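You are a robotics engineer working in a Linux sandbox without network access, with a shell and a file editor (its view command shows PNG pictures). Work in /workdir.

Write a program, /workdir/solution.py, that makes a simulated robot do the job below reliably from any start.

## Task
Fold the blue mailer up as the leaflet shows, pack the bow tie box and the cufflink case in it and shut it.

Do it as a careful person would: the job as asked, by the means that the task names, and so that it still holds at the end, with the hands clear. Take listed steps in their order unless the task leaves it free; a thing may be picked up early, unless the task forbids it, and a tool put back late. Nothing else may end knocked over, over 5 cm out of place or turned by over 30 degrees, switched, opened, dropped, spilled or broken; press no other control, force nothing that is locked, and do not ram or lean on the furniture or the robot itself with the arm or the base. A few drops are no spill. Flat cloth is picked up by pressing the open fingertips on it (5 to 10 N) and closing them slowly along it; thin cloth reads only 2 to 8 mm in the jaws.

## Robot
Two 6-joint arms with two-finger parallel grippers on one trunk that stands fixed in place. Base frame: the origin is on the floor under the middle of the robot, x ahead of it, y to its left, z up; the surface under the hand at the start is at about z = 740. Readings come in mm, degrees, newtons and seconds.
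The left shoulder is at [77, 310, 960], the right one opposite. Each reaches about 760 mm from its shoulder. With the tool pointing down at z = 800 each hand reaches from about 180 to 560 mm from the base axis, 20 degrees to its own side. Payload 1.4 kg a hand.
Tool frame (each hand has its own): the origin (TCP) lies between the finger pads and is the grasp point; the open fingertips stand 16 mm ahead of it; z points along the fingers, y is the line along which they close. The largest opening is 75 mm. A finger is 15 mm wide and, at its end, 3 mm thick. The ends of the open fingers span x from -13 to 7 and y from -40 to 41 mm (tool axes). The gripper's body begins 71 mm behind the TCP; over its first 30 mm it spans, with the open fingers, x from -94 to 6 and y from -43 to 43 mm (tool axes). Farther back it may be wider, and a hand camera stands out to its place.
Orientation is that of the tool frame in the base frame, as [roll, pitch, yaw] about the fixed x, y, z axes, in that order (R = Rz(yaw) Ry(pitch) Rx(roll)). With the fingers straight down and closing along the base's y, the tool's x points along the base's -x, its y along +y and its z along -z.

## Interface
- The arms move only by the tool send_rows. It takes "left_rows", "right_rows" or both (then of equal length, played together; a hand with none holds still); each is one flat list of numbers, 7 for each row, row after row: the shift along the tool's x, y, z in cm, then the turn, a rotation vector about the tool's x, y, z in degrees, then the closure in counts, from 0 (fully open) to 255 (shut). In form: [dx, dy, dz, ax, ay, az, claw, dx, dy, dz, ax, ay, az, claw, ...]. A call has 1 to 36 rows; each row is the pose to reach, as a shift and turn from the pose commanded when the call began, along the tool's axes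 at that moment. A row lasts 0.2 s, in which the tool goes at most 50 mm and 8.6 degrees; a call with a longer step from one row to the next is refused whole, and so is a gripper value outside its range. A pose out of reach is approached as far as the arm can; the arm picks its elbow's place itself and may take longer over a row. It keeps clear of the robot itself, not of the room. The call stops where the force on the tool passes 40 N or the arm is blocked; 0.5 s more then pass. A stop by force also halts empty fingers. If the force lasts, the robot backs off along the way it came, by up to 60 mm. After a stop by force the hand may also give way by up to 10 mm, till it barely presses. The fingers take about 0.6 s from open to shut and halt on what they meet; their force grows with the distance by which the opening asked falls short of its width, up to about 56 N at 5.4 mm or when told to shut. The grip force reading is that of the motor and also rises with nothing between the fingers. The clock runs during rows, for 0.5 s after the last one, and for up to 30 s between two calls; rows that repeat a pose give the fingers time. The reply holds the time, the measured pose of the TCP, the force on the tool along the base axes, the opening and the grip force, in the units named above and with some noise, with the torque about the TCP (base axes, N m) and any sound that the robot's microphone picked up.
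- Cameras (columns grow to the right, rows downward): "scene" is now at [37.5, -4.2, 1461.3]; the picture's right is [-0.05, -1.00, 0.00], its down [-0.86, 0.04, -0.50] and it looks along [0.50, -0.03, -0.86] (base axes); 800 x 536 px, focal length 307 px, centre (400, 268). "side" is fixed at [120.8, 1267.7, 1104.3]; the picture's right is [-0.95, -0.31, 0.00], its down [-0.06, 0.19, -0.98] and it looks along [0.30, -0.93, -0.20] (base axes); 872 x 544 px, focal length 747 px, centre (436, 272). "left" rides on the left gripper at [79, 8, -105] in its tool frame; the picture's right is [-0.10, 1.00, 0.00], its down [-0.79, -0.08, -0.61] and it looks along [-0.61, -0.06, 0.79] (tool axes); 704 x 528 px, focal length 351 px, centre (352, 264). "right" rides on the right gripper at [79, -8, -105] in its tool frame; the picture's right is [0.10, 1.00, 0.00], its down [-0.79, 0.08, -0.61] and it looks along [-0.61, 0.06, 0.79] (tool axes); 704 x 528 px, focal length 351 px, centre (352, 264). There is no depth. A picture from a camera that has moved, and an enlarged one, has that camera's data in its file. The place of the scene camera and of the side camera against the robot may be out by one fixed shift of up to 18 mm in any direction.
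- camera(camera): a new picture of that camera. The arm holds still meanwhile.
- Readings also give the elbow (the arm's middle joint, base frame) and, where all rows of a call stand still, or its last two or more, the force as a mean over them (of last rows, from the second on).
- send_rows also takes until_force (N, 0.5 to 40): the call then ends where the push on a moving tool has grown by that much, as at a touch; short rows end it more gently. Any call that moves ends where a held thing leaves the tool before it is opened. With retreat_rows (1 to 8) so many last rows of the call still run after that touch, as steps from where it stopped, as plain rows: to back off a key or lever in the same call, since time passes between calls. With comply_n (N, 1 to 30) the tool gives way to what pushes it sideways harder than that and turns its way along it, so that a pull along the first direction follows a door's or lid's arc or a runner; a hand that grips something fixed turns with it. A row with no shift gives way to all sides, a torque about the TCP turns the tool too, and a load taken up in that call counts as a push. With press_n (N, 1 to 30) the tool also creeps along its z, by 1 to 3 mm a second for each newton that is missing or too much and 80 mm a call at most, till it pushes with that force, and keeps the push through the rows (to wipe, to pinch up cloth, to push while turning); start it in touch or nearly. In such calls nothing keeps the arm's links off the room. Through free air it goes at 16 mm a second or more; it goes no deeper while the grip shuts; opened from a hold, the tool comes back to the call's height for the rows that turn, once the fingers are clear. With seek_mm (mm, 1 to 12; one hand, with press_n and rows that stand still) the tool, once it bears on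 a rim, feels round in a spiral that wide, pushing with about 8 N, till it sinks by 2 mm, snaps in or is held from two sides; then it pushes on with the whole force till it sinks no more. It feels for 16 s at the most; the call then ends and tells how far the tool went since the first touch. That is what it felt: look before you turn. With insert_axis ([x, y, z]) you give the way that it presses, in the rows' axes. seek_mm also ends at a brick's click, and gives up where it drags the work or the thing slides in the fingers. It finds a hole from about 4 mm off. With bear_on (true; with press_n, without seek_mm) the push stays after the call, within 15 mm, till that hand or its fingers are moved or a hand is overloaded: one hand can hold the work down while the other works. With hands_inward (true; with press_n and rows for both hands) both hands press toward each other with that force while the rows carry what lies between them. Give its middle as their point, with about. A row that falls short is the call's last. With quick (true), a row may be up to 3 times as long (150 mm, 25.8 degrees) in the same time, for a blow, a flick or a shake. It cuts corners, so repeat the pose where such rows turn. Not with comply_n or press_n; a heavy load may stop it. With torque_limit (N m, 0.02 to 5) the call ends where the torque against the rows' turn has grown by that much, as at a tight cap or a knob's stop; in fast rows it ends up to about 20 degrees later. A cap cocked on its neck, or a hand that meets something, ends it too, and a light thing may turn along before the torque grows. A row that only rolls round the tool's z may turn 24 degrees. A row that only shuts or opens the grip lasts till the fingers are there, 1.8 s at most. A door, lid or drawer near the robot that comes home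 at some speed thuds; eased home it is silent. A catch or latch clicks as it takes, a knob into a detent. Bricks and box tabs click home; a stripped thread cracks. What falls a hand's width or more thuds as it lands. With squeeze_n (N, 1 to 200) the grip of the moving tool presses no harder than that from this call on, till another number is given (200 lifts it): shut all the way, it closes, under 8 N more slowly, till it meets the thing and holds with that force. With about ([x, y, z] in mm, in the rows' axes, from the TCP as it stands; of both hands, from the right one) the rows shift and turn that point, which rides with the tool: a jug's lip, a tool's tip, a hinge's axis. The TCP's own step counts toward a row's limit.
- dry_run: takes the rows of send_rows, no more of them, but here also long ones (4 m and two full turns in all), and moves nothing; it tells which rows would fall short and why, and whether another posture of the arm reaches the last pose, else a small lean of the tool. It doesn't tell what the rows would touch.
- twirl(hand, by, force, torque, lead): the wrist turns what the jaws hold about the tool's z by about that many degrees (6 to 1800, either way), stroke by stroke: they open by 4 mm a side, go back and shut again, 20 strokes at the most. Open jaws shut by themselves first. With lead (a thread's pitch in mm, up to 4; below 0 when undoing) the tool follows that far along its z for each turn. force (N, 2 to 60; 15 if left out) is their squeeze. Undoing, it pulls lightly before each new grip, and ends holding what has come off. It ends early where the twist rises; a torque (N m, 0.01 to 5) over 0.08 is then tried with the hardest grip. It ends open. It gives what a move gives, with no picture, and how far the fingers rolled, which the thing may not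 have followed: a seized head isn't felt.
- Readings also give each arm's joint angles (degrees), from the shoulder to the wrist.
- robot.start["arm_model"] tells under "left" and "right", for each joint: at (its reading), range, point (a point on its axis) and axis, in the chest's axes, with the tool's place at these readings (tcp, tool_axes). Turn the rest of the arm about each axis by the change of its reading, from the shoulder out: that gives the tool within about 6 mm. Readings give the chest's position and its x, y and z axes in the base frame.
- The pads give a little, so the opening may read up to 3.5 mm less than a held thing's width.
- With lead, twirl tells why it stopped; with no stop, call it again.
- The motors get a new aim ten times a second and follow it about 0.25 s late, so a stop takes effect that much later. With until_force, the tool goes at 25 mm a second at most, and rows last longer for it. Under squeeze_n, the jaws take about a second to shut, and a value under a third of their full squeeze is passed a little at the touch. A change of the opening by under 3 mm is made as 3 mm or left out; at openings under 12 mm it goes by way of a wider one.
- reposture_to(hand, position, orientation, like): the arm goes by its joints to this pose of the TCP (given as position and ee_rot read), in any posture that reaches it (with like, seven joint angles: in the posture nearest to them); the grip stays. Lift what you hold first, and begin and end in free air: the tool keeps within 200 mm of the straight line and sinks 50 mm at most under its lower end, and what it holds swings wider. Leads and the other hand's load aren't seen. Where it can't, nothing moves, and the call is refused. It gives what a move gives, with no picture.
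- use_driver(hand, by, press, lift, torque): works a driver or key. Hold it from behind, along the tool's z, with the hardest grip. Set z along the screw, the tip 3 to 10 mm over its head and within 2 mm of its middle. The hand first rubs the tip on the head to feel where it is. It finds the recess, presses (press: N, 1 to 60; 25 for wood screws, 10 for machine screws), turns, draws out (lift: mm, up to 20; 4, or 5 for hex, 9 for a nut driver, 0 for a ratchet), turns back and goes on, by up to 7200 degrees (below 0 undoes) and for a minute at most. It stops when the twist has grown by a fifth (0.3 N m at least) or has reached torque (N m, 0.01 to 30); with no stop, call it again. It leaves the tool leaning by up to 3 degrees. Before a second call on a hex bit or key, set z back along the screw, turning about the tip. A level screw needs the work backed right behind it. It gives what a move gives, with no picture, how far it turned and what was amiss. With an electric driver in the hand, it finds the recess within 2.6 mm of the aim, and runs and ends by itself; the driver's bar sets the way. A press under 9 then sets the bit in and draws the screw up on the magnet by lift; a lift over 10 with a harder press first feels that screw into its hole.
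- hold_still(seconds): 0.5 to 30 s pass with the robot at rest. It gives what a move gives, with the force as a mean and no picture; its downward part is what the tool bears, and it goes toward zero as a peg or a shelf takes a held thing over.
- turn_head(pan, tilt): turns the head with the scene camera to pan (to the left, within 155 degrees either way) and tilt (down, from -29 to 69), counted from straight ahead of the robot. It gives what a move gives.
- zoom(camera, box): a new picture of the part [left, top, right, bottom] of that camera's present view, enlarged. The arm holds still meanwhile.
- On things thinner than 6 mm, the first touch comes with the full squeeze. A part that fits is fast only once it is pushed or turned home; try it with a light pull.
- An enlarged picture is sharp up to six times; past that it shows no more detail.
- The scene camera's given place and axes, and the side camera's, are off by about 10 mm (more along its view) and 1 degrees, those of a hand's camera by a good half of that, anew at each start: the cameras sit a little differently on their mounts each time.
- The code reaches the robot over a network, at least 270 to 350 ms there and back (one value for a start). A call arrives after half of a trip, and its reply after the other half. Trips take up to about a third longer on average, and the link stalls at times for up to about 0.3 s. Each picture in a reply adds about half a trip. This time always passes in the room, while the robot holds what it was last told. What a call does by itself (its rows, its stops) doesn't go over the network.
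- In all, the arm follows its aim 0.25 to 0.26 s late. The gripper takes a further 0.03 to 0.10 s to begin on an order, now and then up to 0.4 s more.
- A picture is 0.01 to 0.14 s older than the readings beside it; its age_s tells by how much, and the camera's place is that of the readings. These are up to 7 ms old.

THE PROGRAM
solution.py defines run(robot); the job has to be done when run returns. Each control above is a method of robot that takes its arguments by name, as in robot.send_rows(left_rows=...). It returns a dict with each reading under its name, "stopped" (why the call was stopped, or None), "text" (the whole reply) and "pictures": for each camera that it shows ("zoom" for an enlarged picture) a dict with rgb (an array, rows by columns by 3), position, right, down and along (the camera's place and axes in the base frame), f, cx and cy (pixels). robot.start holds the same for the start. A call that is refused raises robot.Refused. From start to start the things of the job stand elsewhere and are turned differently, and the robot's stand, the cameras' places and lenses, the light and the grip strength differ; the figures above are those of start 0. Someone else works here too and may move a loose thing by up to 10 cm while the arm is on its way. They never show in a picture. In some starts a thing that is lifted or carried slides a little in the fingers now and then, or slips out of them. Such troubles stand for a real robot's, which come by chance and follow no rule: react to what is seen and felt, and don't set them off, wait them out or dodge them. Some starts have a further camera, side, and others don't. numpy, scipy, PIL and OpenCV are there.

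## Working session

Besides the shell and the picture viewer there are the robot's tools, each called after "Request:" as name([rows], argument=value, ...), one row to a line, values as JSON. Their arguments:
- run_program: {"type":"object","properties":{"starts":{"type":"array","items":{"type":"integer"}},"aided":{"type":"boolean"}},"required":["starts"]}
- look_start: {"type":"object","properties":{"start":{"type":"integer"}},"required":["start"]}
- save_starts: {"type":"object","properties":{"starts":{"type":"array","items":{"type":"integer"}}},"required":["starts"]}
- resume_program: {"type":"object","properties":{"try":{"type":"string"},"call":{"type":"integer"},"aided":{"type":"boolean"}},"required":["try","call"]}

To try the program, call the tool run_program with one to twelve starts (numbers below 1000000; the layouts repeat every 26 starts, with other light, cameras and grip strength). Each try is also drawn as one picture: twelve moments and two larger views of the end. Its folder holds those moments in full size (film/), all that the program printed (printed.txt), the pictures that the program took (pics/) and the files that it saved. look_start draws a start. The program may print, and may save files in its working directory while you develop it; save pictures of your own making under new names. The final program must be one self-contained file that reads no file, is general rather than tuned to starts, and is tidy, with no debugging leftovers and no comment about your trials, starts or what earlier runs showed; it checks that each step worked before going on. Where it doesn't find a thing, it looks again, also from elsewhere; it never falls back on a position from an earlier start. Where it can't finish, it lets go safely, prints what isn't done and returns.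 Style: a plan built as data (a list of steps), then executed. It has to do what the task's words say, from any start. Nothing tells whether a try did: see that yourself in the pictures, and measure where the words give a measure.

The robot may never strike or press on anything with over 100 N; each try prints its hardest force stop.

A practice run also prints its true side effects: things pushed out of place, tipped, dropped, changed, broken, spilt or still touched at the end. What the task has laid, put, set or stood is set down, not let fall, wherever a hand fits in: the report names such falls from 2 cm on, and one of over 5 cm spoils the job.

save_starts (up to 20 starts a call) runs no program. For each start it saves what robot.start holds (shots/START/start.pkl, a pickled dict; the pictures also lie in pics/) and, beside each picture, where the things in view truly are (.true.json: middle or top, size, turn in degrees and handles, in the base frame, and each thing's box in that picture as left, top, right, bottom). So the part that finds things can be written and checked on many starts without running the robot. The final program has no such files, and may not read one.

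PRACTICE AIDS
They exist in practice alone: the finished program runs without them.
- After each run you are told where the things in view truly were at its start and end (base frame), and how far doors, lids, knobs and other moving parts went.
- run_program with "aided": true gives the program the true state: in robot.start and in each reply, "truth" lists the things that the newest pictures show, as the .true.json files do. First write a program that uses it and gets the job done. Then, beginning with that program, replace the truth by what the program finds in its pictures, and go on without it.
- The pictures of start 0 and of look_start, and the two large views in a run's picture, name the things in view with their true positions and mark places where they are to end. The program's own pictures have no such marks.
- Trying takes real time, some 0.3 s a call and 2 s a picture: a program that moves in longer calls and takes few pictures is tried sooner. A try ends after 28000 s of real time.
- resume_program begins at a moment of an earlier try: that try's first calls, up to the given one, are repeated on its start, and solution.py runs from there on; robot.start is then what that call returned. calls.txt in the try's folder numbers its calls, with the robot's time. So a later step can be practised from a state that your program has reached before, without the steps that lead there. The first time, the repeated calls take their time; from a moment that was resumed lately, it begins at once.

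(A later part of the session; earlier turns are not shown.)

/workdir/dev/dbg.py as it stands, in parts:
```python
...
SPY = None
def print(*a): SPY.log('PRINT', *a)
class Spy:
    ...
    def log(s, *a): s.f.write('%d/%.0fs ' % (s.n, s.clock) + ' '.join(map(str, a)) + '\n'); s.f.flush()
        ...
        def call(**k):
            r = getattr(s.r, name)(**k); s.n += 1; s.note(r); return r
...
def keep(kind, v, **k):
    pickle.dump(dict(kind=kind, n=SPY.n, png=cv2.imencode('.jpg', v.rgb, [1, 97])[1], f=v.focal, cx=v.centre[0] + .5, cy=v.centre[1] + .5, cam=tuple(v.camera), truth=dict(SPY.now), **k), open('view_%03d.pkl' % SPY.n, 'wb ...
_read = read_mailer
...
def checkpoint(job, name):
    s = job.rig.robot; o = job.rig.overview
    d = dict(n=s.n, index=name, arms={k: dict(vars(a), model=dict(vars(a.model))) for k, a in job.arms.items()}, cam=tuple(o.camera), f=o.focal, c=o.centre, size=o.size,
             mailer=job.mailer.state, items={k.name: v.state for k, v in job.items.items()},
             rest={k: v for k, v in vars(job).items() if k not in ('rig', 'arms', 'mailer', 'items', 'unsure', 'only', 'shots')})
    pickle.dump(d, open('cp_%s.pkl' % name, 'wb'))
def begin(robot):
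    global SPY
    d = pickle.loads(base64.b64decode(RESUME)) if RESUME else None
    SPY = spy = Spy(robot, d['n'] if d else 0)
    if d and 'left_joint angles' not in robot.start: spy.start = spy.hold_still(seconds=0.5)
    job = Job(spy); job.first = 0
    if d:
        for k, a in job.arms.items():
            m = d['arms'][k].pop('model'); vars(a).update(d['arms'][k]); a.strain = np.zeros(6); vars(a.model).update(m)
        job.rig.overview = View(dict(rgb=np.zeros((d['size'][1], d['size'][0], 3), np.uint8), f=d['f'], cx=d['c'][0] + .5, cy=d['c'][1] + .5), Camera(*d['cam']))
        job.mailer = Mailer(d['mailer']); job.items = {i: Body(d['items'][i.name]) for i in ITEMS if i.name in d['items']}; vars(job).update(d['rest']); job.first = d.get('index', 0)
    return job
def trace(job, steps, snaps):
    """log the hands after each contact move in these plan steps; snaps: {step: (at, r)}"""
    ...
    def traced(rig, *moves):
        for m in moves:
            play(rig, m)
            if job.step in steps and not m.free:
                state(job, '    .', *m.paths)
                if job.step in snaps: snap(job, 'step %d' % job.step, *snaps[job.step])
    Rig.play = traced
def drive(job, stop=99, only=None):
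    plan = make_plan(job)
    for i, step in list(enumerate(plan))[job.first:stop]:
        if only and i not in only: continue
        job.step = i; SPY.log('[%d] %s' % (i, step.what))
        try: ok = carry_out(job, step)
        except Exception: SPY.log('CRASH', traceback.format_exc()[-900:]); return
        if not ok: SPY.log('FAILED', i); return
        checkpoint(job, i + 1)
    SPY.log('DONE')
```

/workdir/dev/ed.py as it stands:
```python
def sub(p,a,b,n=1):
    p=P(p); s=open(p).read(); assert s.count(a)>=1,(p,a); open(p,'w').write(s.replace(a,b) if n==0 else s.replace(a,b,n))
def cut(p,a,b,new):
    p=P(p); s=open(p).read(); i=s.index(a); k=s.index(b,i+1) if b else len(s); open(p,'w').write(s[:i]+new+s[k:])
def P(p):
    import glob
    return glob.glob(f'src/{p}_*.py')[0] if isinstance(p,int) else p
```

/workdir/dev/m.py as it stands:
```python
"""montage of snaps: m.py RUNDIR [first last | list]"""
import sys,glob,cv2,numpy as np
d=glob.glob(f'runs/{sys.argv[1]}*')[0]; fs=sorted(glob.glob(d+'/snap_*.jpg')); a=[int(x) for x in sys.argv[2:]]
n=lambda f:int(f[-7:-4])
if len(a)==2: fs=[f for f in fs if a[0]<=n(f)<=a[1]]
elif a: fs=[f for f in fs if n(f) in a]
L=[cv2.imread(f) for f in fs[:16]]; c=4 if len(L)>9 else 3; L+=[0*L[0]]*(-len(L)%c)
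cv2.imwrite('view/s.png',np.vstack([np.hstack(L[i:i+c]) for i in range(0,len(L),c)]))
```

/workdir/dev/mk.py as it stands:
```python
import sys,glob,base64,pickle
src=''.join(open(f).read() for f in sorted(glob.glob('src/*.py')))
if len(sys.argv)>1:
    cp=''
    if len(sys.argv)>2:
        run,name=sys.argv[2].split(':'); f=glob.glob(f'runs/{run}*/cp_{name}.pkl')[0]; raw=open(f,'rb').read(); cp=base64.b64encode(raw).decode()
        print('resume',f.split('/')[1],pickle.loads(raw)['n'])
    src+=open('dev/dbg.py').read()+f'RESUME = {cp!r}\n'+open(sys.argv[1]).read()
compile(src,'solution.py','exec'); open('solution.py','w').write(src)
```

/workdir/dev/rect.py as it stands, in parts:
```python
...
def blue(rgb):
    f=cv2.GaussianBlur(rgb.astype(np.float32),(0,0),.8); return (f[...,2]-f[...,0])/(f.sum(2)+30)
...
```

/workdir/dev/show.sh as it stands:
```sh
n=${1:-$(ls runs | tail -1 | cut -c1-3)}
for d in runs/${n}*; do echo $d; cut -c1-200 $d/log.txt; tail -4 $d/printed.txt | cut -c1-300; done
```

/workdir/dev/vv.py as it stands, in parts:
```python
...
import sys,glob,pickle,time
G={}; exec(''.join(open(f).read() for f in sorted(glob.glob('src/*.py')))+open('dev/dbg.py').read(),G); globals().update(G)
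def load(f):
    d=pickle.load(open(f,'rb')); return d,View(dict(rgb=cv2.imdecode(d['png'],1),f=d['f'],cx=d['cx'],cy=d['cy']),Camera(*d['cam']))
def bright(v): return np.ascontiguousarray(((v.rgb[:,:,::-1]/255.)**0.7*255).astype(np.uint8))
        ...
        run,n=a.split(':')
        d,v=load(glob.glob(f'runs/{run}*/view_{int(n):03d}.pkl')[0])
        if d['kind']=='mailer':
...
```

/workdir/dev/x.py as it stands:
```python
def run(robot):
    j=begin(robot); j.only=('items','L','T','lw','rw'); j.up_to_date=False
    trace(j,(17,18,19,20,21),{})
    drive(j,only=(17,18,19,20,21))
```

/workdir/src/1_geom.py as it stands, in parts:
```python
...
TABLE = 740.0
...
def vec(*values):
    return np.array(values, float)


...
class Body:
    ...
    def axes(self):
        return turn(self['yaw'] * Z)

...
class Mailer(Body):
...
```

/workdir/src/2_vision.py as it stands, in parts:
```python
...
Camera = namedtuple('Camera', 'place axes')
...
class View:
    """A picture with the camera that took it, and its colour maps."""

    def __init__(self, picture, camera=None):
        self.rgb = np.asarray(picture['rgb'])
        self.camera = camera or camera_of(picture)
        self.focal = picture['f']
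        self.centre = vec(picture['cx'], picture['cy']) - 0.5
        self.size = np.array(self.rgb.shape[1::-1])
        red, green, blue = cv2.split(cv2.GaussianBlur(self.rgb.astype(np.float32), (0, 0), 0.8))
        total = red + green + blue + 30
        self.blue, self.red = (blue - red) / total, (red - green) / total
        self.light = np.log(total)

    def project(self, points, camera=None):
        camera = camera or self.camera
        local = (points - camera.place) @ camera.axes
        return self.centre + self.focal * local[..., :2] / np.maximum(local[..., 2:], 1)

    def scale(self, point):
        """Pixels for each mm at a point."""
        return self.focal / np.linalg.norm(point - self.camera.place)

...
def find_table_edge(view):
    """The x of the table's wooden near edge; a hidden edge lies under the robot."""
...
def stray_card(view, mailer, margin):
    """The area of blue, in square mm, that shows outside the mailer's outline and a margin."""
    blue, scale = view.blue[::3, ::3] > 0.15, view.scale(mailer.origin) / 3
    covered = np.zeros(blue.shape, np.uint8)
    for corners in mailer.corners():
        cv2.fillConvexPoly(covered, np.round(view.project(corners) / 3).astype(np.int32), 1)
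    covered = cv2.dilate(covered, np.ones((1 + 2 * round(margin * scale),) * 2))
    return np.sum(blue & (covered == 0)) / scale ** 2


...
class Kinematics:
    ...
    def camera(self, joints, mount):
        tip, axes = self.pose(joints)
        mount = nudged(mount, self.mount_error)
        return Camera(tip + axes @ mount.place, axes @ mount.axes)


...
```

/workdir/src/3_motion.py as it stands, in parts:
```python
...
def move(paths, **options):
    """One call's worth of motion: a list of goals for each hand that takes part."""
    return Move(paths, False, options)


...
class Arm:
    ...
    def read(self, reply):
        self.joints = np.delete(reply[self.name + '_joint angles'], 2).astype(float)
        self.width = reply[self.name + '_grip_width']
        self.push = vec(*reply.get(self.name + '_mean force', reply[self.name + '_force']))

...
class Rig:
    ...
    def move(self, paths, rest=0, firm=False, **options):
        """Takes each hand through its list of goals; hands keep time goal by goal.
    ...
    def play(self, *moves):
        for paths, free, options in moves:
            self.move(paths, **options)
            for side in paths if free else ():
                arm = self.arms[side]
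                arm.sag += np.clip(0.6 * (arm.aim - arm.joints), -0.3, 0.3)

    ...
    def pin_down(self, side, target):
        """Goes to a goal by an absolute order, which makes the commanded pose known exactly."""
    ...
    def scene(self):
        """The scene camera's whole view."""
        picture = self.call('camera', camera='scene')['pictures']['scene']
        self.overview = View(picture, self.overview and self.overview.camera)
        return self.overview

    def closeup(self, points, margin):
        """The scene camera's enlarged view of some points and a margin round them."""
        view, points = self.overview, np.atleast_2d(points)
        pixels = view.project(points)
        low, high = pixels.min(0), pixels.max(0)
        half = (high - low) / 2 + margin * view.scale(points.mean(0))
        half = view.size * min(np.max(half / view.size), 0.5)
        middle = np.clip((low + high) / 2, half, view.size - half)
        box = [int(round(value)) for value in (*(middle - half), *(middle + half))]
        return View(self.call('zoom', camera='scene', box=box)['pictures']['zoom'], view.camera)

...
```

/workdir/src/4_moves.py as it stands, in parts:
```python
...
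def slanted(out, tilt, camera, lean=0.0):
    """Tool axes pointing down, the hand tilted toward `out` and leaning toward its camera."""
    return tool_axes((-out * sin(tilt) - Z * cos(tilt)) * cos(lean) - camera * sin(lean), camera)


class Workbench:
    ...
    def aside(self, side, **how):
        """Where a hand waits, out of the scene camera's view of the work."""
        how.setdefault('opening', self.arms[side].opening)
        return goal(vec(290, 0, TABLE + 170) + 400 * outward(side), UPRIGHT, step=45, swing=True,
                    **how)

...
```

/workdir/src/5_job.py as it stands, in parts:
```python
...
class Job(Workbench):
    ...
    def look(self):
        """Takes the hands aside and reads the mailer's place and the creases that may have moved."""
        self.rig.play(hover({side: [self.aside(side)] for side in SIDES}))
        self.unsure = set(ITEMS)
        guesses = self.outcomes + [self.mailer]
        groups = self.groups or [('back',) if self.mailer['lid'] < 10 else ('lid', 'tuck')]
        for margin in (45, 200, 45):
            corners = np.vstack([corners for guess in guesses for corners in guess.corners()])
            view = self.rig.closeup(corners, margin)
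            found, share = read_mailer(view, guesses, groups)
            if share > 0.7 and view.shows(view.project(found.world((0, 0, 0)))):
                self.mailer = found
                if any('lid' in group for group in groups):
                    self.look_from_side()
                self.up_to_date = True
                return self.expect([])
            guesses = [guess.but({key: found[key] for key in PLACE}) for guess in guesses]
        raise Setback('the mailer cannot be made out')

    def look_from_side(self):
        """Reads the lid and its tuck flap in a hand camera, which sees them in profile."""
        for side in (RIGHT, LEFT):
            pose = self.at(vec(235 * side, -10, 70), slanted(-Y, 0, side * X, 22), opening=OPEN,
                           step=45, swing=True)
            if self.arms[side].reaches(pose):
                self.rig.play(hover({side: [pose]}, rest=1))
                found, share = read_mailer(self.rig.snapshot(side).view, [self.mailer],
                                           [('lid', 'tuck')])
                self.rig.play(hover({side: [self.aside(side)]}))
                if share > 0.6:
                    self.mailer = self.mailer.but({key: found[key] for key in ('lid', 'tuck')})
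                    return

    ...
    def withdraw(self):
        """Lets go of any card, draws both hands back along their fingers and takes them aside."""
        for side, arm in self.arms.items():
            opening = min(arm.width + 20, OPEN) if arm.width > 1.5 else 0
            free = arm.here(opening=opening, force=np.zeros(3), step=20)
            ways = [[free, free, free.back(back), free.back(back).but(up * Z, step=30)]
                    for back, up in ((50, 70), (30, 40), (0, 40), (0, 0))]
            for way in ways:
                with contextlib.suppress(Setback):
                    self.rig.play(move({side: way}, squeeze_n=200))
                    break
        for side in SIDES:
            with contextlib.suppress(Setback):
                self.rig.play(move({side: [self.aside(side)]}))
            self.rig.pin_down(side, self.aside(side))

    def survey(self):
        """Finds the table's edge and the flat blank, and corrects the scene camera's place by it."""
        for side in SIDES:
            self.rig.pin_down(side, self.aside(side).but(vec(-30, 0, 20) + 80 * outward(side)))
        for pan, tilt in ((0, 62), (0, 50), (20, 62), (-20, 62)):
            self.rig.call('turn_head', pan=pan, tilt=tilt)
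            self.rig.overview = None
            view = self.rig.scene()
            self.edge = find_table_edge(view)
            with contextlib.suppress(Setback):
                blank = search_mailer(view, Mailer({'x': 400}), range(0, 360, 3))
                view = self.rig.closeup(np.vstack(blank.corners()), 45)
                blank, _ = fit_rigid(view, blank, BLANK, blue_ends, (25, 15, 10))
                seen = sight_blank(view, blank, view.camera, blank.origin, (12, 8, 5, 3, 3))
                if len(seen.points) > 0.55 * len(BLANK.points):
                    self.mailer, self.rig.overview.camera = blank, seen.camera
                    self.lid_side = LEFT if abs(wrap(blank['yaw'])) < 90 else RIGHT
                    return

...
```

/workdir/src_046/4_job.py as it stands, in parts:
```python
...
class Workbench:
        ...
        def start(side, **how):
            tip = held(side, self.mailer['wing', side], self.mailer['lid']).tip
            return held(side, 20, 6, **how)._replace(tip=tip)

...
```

View /workdir/view/s.png

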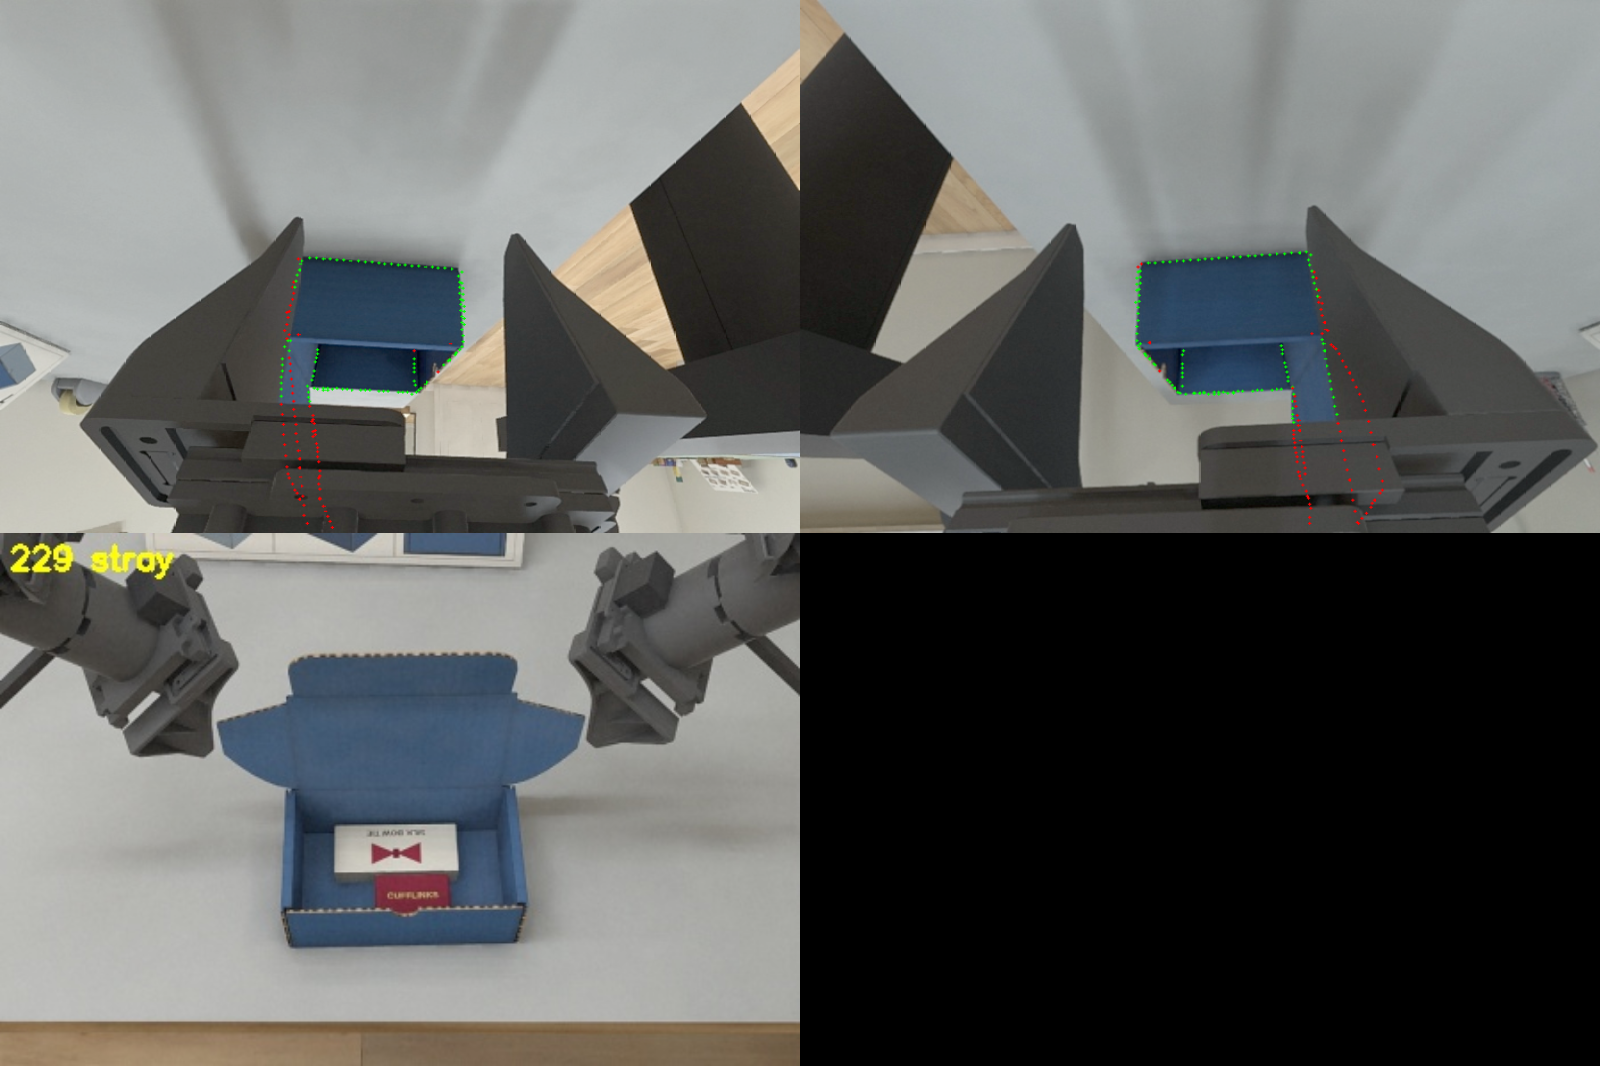

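```bash
cd /workdir && python3 - <<'EOF'
exec(open('dev/ed.py').read())
sub(2,'''    """A picture with the camera that took it, and its colour maps."""

    def __init__(self, picture, camera=None):''','''    """A picture with the camera that took it, and its colour maps.

    Blue that shows beyond x = `horizon` on the table may be the leaflet's.
    """

    def __init__(self, picture, camera=None, horizon=np.inf):
        self.horizon = horizon''')
sub(2,'''    def project(self, points, camera=None):''','''    @functools.cached_property
    def card(self):
        """Which of every third pixel show the mailer's blue."""
        rows, columns = np.mgrid[:self.size[1]:3, :self.size[0]:3]
        pixels = (np.stack([columns, rows], -1) - self.centre) / self.focal
        rays = np.pad(pixels, ((0, 0), (0, 0), (0, 1)), constant_values=1) @ self.camera.axes.T
        x, _, z = self.camera.place
        near = rays[..., 0] * (z - TABLE) < (self.horizon - x) * np.maximum(-rays[..., 2], 1e-3)
        return near & (self.blue[::3, ::3] > 0.15)

    def project(self, points, camera=None):''')
sub(2,'''    blue, scale = view.blue[::3, ::3] > 0.15, view.scale(mailer.origin) / 3
    covered = np.zeros(blue.shape, np.uint8)''','''    covered, scale = np.zeros(view.card.shape, np.uint8), view.scale(mailer.origin) / 3''')
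sub(2,"np.sum(blue & (covered == 0))","np.sum(view.card & (covered == 0))")
sub(3,"""        return View(self.call('zoom', camera='scene', box=box)['pictures']['zoom'], view.camera)""",
"""        picture = self.call('zoom', camera='scene', box=box)['pictures']['zoom']
        return View(picture, view.camera, view.horizon)""")
sub(3,"""        picture = self.call('camera', camera='scene')['pictures']['scene']
        self.overview = View(picture, self.overview and self.overview.camera)
        return self.overview""","""        self.overview = View(self.call('camera', camera='scene')['pictures']['scene'])
        return self.overview""")
sub(5,"""            self.rig.overview = None
            view = self.rig.scene()
            self.edge = find_table_edge(view)
""","""            view = self.rig.scene()
            self.edge = find_table_edge(view)
            view.horizon = self.edge + 510
""")
sub(5,"vec(235 * side, -10, 70), slanted(-Y, 0, side * X, 22)","vec(235 * side, -10, 190), slanted(-Y, 0, side * X, 52)")
sub(5,"if any('lid' in group for group in groups):","if found['lid'] > 20:")
sub('dev/dbg.py',"job.mailer = Mailer(d['mailer']);","job.rig.overview.horizon = d['rest']['edge'] + 510; job.mailer = Mailer(d['mailer']);")
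sub('dev/dbg.py',"cam=tuple(v.camera), truth","cam=tuple(v.camera), horizon=v.horizon, truth")
sub('dev/vv.py',"Camera(*d['cam']))","Camera(*d['cam']),d.get('horizon',np.inf))")
EOF
sed -i "s/j.only=('items',/j.only=('B',/" dev/x.py; python3 dev/mk.py dev/x.py 050:19
```

```text
resume 050_start4 227
```

Request:
resume_program(try="050_start4", call=227, aided=true)

```text
start 4: the program ran to its end; ended at 715 s after 54 calls; force stops 0; side effects: none; picture: runs/051_start4/film.png
truly, at the start (base frame, mm): blue mailer middle [447.0, 2.0, 741.0], turned 38.0 degrees; bow tie box middle [533.0, 450.0, 749.0], turned 56.0 degrees; blue mailer inside top [444.0, 5.0, 743.0], turned 38.0 degrees; cufflink case middle [506.0, -296.0, 751.0], turned 116.0 degrees; blue mailer tuck flap middle [282.0, 217.0, 741.0], turned to -0.0 degrees (shut 90.0, open 0.0); blue mailer right lid wing middle [423.0, 216.0, 741.0], turned to 0.0 degrees (shut 90.0, open 0.0); blue mailer left front ear middle [406.0, -144.0, 741.0], turned to -0.0 degrees (shut 90.0, open 0.0); blue mailer left inner wall middle [284.0, -123.0, 741.0], turned to -0.0 degrees (shut 90.0, open 0.0); blue mailer lid middle [335.0, 148.0, 741.0], turned to -0.0 degrees (shut 90.0, open 0.0)
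truly, at the end (base frame, mm): blue mailer middle [430.0, -12.0, 741.0], turned -85.0 degrees; bow tie box middle [452.0, -6.0, 752.0], turned 93.0 degrees; cufflink case middle [400.0, -21.0, 754.0], turned -84.0 degrees; blue mailer left wall top middle [422.0, 83.0, 809.0], turned to 86.0 degrees (shut 90.0, open 0.0); blue mailer right front ear middle [405.0, -109.0, 774.0], turned to 89.5 degrees (shut 90.0, open 0.0); blue mailer right wall top middle [438.0, -107.0, 809.0], turned to 85.4 degrees (shut 90.0, open 0.0); blue mailer left outer wall middle [422.0, 86.0, 775.0], turned to 89.6 degrees (shut 90.0, open 0.0); blue mailer right outer wall middle [438.0, -110.0, 775.0], turned to 89.6 degrees (shut 90.0, open 0.0); blue mailer left inner wall middle [423.0, 79.0, 776.0], turned to 93.4 degrees (shut 90.0, open 0.0); blue mailer left lid wing middle [424.0, 75.0, 781.0], turned to 89.1 degrees (shut 90.0, open 0.0); blue mailer right inner wall middle [437.0, -103.0, 776.0], turned to 94.0 degrees (shut 90.0, open 0.0); blue mailer right lid wing middle [438.0, -99.0, 781.0], turned to 89.1 degrees (shut 90.0, open 0.0); blue mailer front wall middle [371.0, -17.0, 775.0], turned to 89.4 degrees (shut 90.0, open 0.0); blue mailer tuck flap middle [374.0, -16.0, 774.0], turned to 88.2 degrees (shut 90.0, open 0.0); blue mailer lid middle [430.0, -12.0, 806.0], turned to 91.4 degrees (shut 90.0, open 0.0)
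truly, parts that move: blue mailer tuck flap turns from 90 (shut) to 0 (open) degrees: -0 at the start, -0 to 126.1 on the way, 88.2 at the end; blue mailer right lid wing turns from 90 (shut) to 0 (open) degrees: 0 at the start, 0 to 91.3 on the way, 89.1 at the end; blue mailer left front ear turns from 90 (shut) to 0 (open) degrees: -0 at the start, -0 to 89.5 on the way, 89.5 at the end; blue mailer left inner wall turns from 90 (shut) to 0 (open) degrees: -0 at the start, -0 to 93.4 on the way, 93.4 at the end; blue mailer lid turns from 90 (shut) to 0 (open) degrees: -0 at the start, -1 to 91.4 on the way, 91.4 at the end; blue mailer left lid wing turns from 90 (shut) to 0 (open) degrees: 0.3 at the start, 0.3 to 92.9 on the way, 89.1 at the end; blue mailer left wall top turns from 90 (shut) to 0 (open) degrees: 86 at the start, 86 to 86 on the way, 86 at the end; blue mailer right wall top turns from 90 (shut) to 0 (open) degrees: 85.4 at the start, 85.4 to 85.4 on the way, 85.4 at the end
```

```bash
cd /workdir && sh dev/show.sh | sed 's/M\[.*bow/bow/' | cut -c1-150 | head -70; python3 dev/m.py 051 190 290
```

```text
runs/051_start4
227/525s [19] fold the wings into the box
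229/526s   see 0.92 [430.9   1.5 -88.1] err [ 0.9 11.5 -0.1] t0 B=89/? 
232/534s     . r[130.3  39.2 137.5] F[1. 6. 0.] w2.1 l[-128.5   39.7  140.7] F[0. 6. 1.] w2.1 rw=20 lw=20 L=4 T=16 B=90 M[432. -12. 742.] y-88 t0
233/538s     . r[ 85.4   8.9 135.4] F[ 4. -4.  0.] w2.1 l[-84.6   8.9 138.4] F[-4. -1. -0.] w2.1 rw=91 lw=93 L=4 T=14 M[432. -11. 742.] y-89 t0
234/540s     . r[ 91.5 -19.4  99.2] F[-2.  0.  4.] w2.1 l[-89.8 -21.1 101.4] F[ 3. -1.  2.] w2.1 rw=88 lw=89 L=36 T=14 M[435. -11. 742.] y-89 t1
235/543s     . r[177.9 -51.6 128.3] F[-3.  2. -4.] w18.0 lw=89 L=36 rw=87 T=14 M[435. -12. 742.] y-89 t1
237/550s     . r[ -0.5 -22.7 177.8] F[-2.  5.  3.] w0.0 T=16 lw=88 L=36 rw=87 B=91 M[435. -11. 742.] y-88 t1
238/553s     . l[-179.7  -51.1  131.6] F[ 2.  1. -3.] w18.0 T=16 L=36 lw=87 rw=87 B=91 M[434. -11. 741.] y-89 t0
240/569s     . r[ -0.3 -66.6 110.1] F[-0.  2.  1.] w0.0 T=19 L=70 rw=89 lw=89 M[434. -11. 742.] y-89 t0
241/572s     . r[  1.7  -4.  225.3] F[ 5. -9. -5.] w0.0 T=18 lw=88 L=58 rw=88 B=91 M[434. -11. 741.] y-89 t0
243/576s   see 0.91 [433.5   0.5 -88.3] err [-0.5 11.5  0.7] t0 L=61/? lw=82/88 rw=85/88 
245/583s   see 0.88 [429.6   5.8 -87.8] err [-4.4 16.8  1.2] t0 L=61/58 T=15/18 lw!82/88
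246/590s [20] fold the tuck flap
249/598s     . l[-3.2 67.5 52.1] F[ 3.  7. -1.] w0.0 r[   1.1 -108.8  124.2] F[ 1. -6. -1.] w0.0 B=91 T=19 L=57 lw=88 rw=88 M[434. -12. 741.] y-88 t0
250/599s     . l[-0.2 65.8 53.2] F[ 0. 11. -1.] w0.0 r[   3.8 -107.7  116.2] F[ 1. -6.  3.] w0.0 B=91 T=27 L=57 lw=88 rw=88 M[435. -13. 741.] y-86 t0
251/601s     . l[-0.2 65.8 53.8] F[-2.  2. -2.] w0.0 r[   5.1 -105.7   97.5] F[ 2. -6.  4.] w0.0 B=91 T=41 L=58 lw=88 rw=88 M[437. -13. 741.] y-86 t0
252/602s     . l[-2.6 70.  54.7] F[-0.  4. -2.] w0.0 r[  5.5 -99.1  92.2] F[-2. -2.  2.] w0.0 B=91 T=46 L=58 lw=88 rw=88 M[441. -11. 742.] y-85 t0
253/604s     . l[-2.2 69.3 55.2] F[-1.  6. -1.] w0.0 r[ -2.  -49.9  84.1] F[ 1. -3.  1.] w0.0 B=91 T=106 L=40 rw=88 lw=88 M[439.  -9. 741.] y-87 t0
254/605s     . l[-0.8 65.3 55.8] F[-0.  5. -1.] w0.0 r[ -2.9 -39.2  78.1] F[-2.  4. -1.] w0.0 B=91 T=120 L=40 rw=88 lw=88 M[436. -10. 741.] y-86 t0
255/612s     . l[-0.8 63.4 55.7] F[-3.  1. -1.] w0.0 r[ -2.4 -40.1  77.4] F[ 1. -1. -1.] w0.0 B=91 T=121 L=40 rw=88 lw=88 M[434. -11. 741.] y-86 t0
256/616s     . l[-132.5   82.2   80.2] F[ 1.  5. -1.] w0.0 r[ 60.3 -98.9 185.4] F[-0.  0. -3.] w0.0 lw=88 T=71 rw=88 B=91 L=40 M[434. -11. 741.] y-86 
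258/620s   see 0.71 [434.7   1.5 -85.7] err [ 0.7 12.5  0.3] t0 L=43/? T=73/71 
260/636s   see 0.86 [431.4  -4.3 -86.6] err [-2.6  6.7 -0.6] t0 L=44/40 T=68/71 
261/643s [21] shut the lid
264/652s     . l[-0.8 65.8 51.4] F[ 4.  9. -2.] w0.0 r[  0.  -39.3 158.5] F[-0. -3.  0.] w61.2 T=74 B=91 L=40 lw=88 rw=88 M[433. -10. 741.] y-86 t0
265/653s     . l[ 0.1 64.2 52.6] F[-1. -1. -2.] w0.0 r[  0.3 -30.6 148.9] F[ 1. -2.  3.] w61.2 T=93 B=91 L=40 lw=88 rw=88 M[434. -11. 741.] y-86 t0
266/654s     . l[-0.1 63.2 54. ] F[ 0.  2. -1.] w0.0 r[  1.3 -24.1 140.2] F[-1. -1.  4.] w53.1 T=109 B=91 L=39 rw=88 lw=88 M[433. -11. 741.] y-86 t0
267/656s     . l[-0.2 63.1 54.6] F[ 1.  6. -2.] w0.0 r[ -0.4 -26.2 122.5] F[ 2. -1.  4.] w44.7 T=119 B=91 L=45 rw=88 lw=88 M[433. -10. 741.] y-86 t0
268/658s     . l[-0.2 63.1 54.6] F[-1.  1. -2.] w0.0 r[ -0.6 -26.7 115.5] F[-1.  1.  4.] w39.3 T=124 B=91 L=50 rw=88 lw=88 M[433. -10. 741.] y-85 t0
269/659s     . l[-0.8 61.5 54.9] F[-2.  0. -2.] w0.0 r[ -1.9 -34.  106.2] F[ 0. -1.  5.] w32.4 T=126 B=91 L=58 rw=88 lw=88 M[433. -10. 741.] y-85 t0
270/661s    !! stopped in row 3 (right hand): the held thing left the tool; the commanded pose is now the measured one
271/662s     . l[ 1.2 60.2 57.5] F[-1.  0.  0.] w0.0 r[ -1.8 -43.6  95.3] F[1. 0. 2.] w28.2 T=124 B=91 L=68 rw=89 lw=89 M[430. -12. 741.] y-86 t0
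273/678s     . l[ 1.4 64.5 56.9] F[ 1.  3. -0.] w0.0 r[  0.4 -60.   55.5] F[ 1. -0.  9.] w55.5 T=88 B=91 L=91 rw=89 lw=89 M[430. -12. 741.] y-85 t0
274/680s     . r[ -0.5 -45.1 109. ] F[-0.  1. -3.] w55.2 B=91 L=91 T=88 lw=89 rw=89 M[430. -12. 741.] y-85 t0
275/683s     . l[-130.3   84.1   82. ] F[ 1.  6. -2.] w0.0 r[ -0.7 -45.4 168. ] F[-1. -1. -3.] w55.2 lw=89 L=91 T=88 B=91 rw=89 M[430. -12. 741.] y-85
277/687s   see 0.69 [431.    0.2 -85.1] err [ 1.  12.2 -0.1] t0 L=56/? T=92/88 lw!82/89
278/687s   see 0.86 [430.4   0.2 -85.1] err [ 0.4 12.2 -0.1] t0 L=57/91 T=91/88 lw!82/89
280/708s   see 0.94 [428.7  -5.2 -85.7] err [-1.3  6.8 -0.7] t0 L=91/91 T=91/88 lw!82/89
281/715s DONE
```

View /workdir/view/s.png

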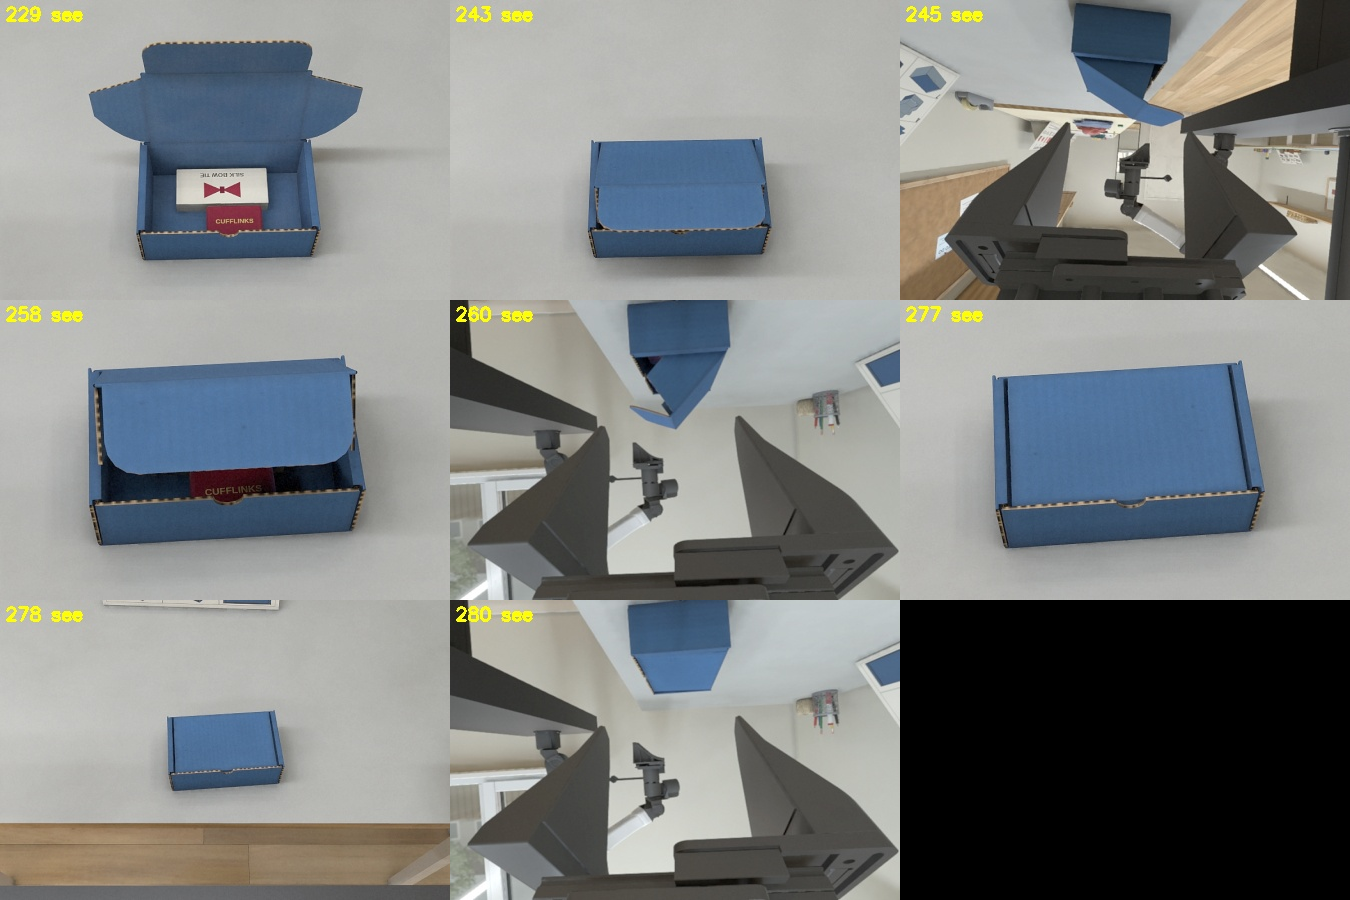

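```bash
cd /workdir
python3 - <<'EOF'
exec(open('dev/ed.py').read())
sub(5,"slanted(-Y, 0, side * X, 52)","slanted(-Y, 0, side * X, 46)")
sub(5,"""                self.rig.play(move({side: [self.aside(side)]}))
            self.rig.pin_down(side, self.aside(side))""","""                self.rig.play(move({side: [self.aside(side)]}))
            with contextlib.suppress(Setback):
                self.rig.pin_down(side, self.aside(side))""")
sub('dev/dbg.py',"job.step = i; SPY.log","job.step = i; job.only = ONLY.get(i); SPY.log")
sub('dev/dbg.py',"def drive(","""ONLY = {3: ('items',), 4: ('items',), 17: ('items',), 18: ('items',), 11: ('F', 'B', 'lfe', 'lbe'), 12: ('F', 'B', 'rfe', 'rbe'), 13: ('F', 'B', 'lo', 'lt', 'li'), 14: ('lo', 'lt', 'li'),
        15: ('F', 'B', 'ro', 'rt', 'ri'), 16: ('ro', 'rt', 'ri'), **{i: ('L', 'T', 'lw', 'rw') for i in (19, 20, 21)}}
def drive(""")
sub('dev/dbg.py',"        checkpoint(job, i + 1)","        if job.mailer: checkpoint(job, i + 1)")
sub('dev/dbg.py',"if job.step in steps and not m.free:","if job.step in steps and not m.free and job.mailer:")
EOF
cat > dev/full.py <<'EOF'
def run(robot):
    j=begin(robot); trace(j,range(3,22),{}); drive(j)
EOF
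cat > dev/sum.py <<'EOF'
import sys,glob,re,collections
n=sys.argv[1] if len(sys.argv)>1 else sorted(glob.glob('runs/*'))[-1][5:8]
for d in sorted(glob.glob(f'runs/{n}*'),key=lambda d:int(re.search(r'start(\d+)',d)[1])):
    try: L=open(d+'/log.txt').read().split('\n')[:-1]
    except Exception: print(d,'no log'); continue
    step=-1; sees=collections.Counter(); notes=[]; last=None
    for l in L:
        m=re.search(r's \[(\d+)\]',l)
        if m: step=int(m[1])
        elif '  see' in l and 'side' not in l: sees[step]+=1
        elif ('PRINT' in l or '!!' in l or 'CRASH' in l) and 'click' not in l and 'left the tool' not in l:
            t=re.sub(r'^\S+ +(PRINT [^:]*: |!! )','',l)[:90]
            if (step,t[:30])!=last: notes.append(f'   {l.split("/")[0]} [{step}] {t}')
            last=(step,t[:30])
    print(d[5:],L[-1][:110],'| looks',' '.join(f'{k}:{v}' for k,v in sees.items() if v>(2 if k>18 else 1)))
    print('\n'.join(notes[:7]),end='\n' if notes else '')
EOF
cat > dev/lg.py <<'EOF'
"""lg.py RUN START step [step2]: the log of those plan steps"""
import sys,glob,re
d=glob.glob(f'runs/{sys.argv[1]}_start{sys.argv[2]}')[0]; a=int(sys.argv[3]); b=int(sys.argv[4]) if len(sys.argv)>4 else a; step=-1
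for l in open(d+'/log.txt'):
    m=re.search(r's \[(\d+)\]',l)
    if m: step=int(m[1])
    if a<=step<=b: print(re.sub(r' +',' ',re.sub(r'/\d+s','',l.rstrip())).replace('[ ','[').replace(' ]',']').replace('. ',' ').replace('.]',']')[:190])
EOF
sed -i "s|glob.glob(f'runs/{sys.argv\[1\]}\*')\[0\]|glob.glob(f'runs/{sys.argv[1]}'+('' if 'start' in sys.argv[1] else '*'))[0]|" dev/m.py
sed -i "s|glob.glob(f'runs/{run}\*/cp_{name}.pkl')|glob.glob(f'runs/{run}'+('' if 'start' in run else '*')+f'/cp_{name}.pkl')|" dev/mk.py
sed -i "s|glob.glob(f'runs/{run}\*/view_{int(n):03d}.pkl')|glob.glob(f'runs/{run}'+('' if 'start' in run else '*')+f'/view_{int(n):03d}.pkl')|" dev/vv.py
python3 dev/mk.py dev/full.py
```

```text
(no output)
```

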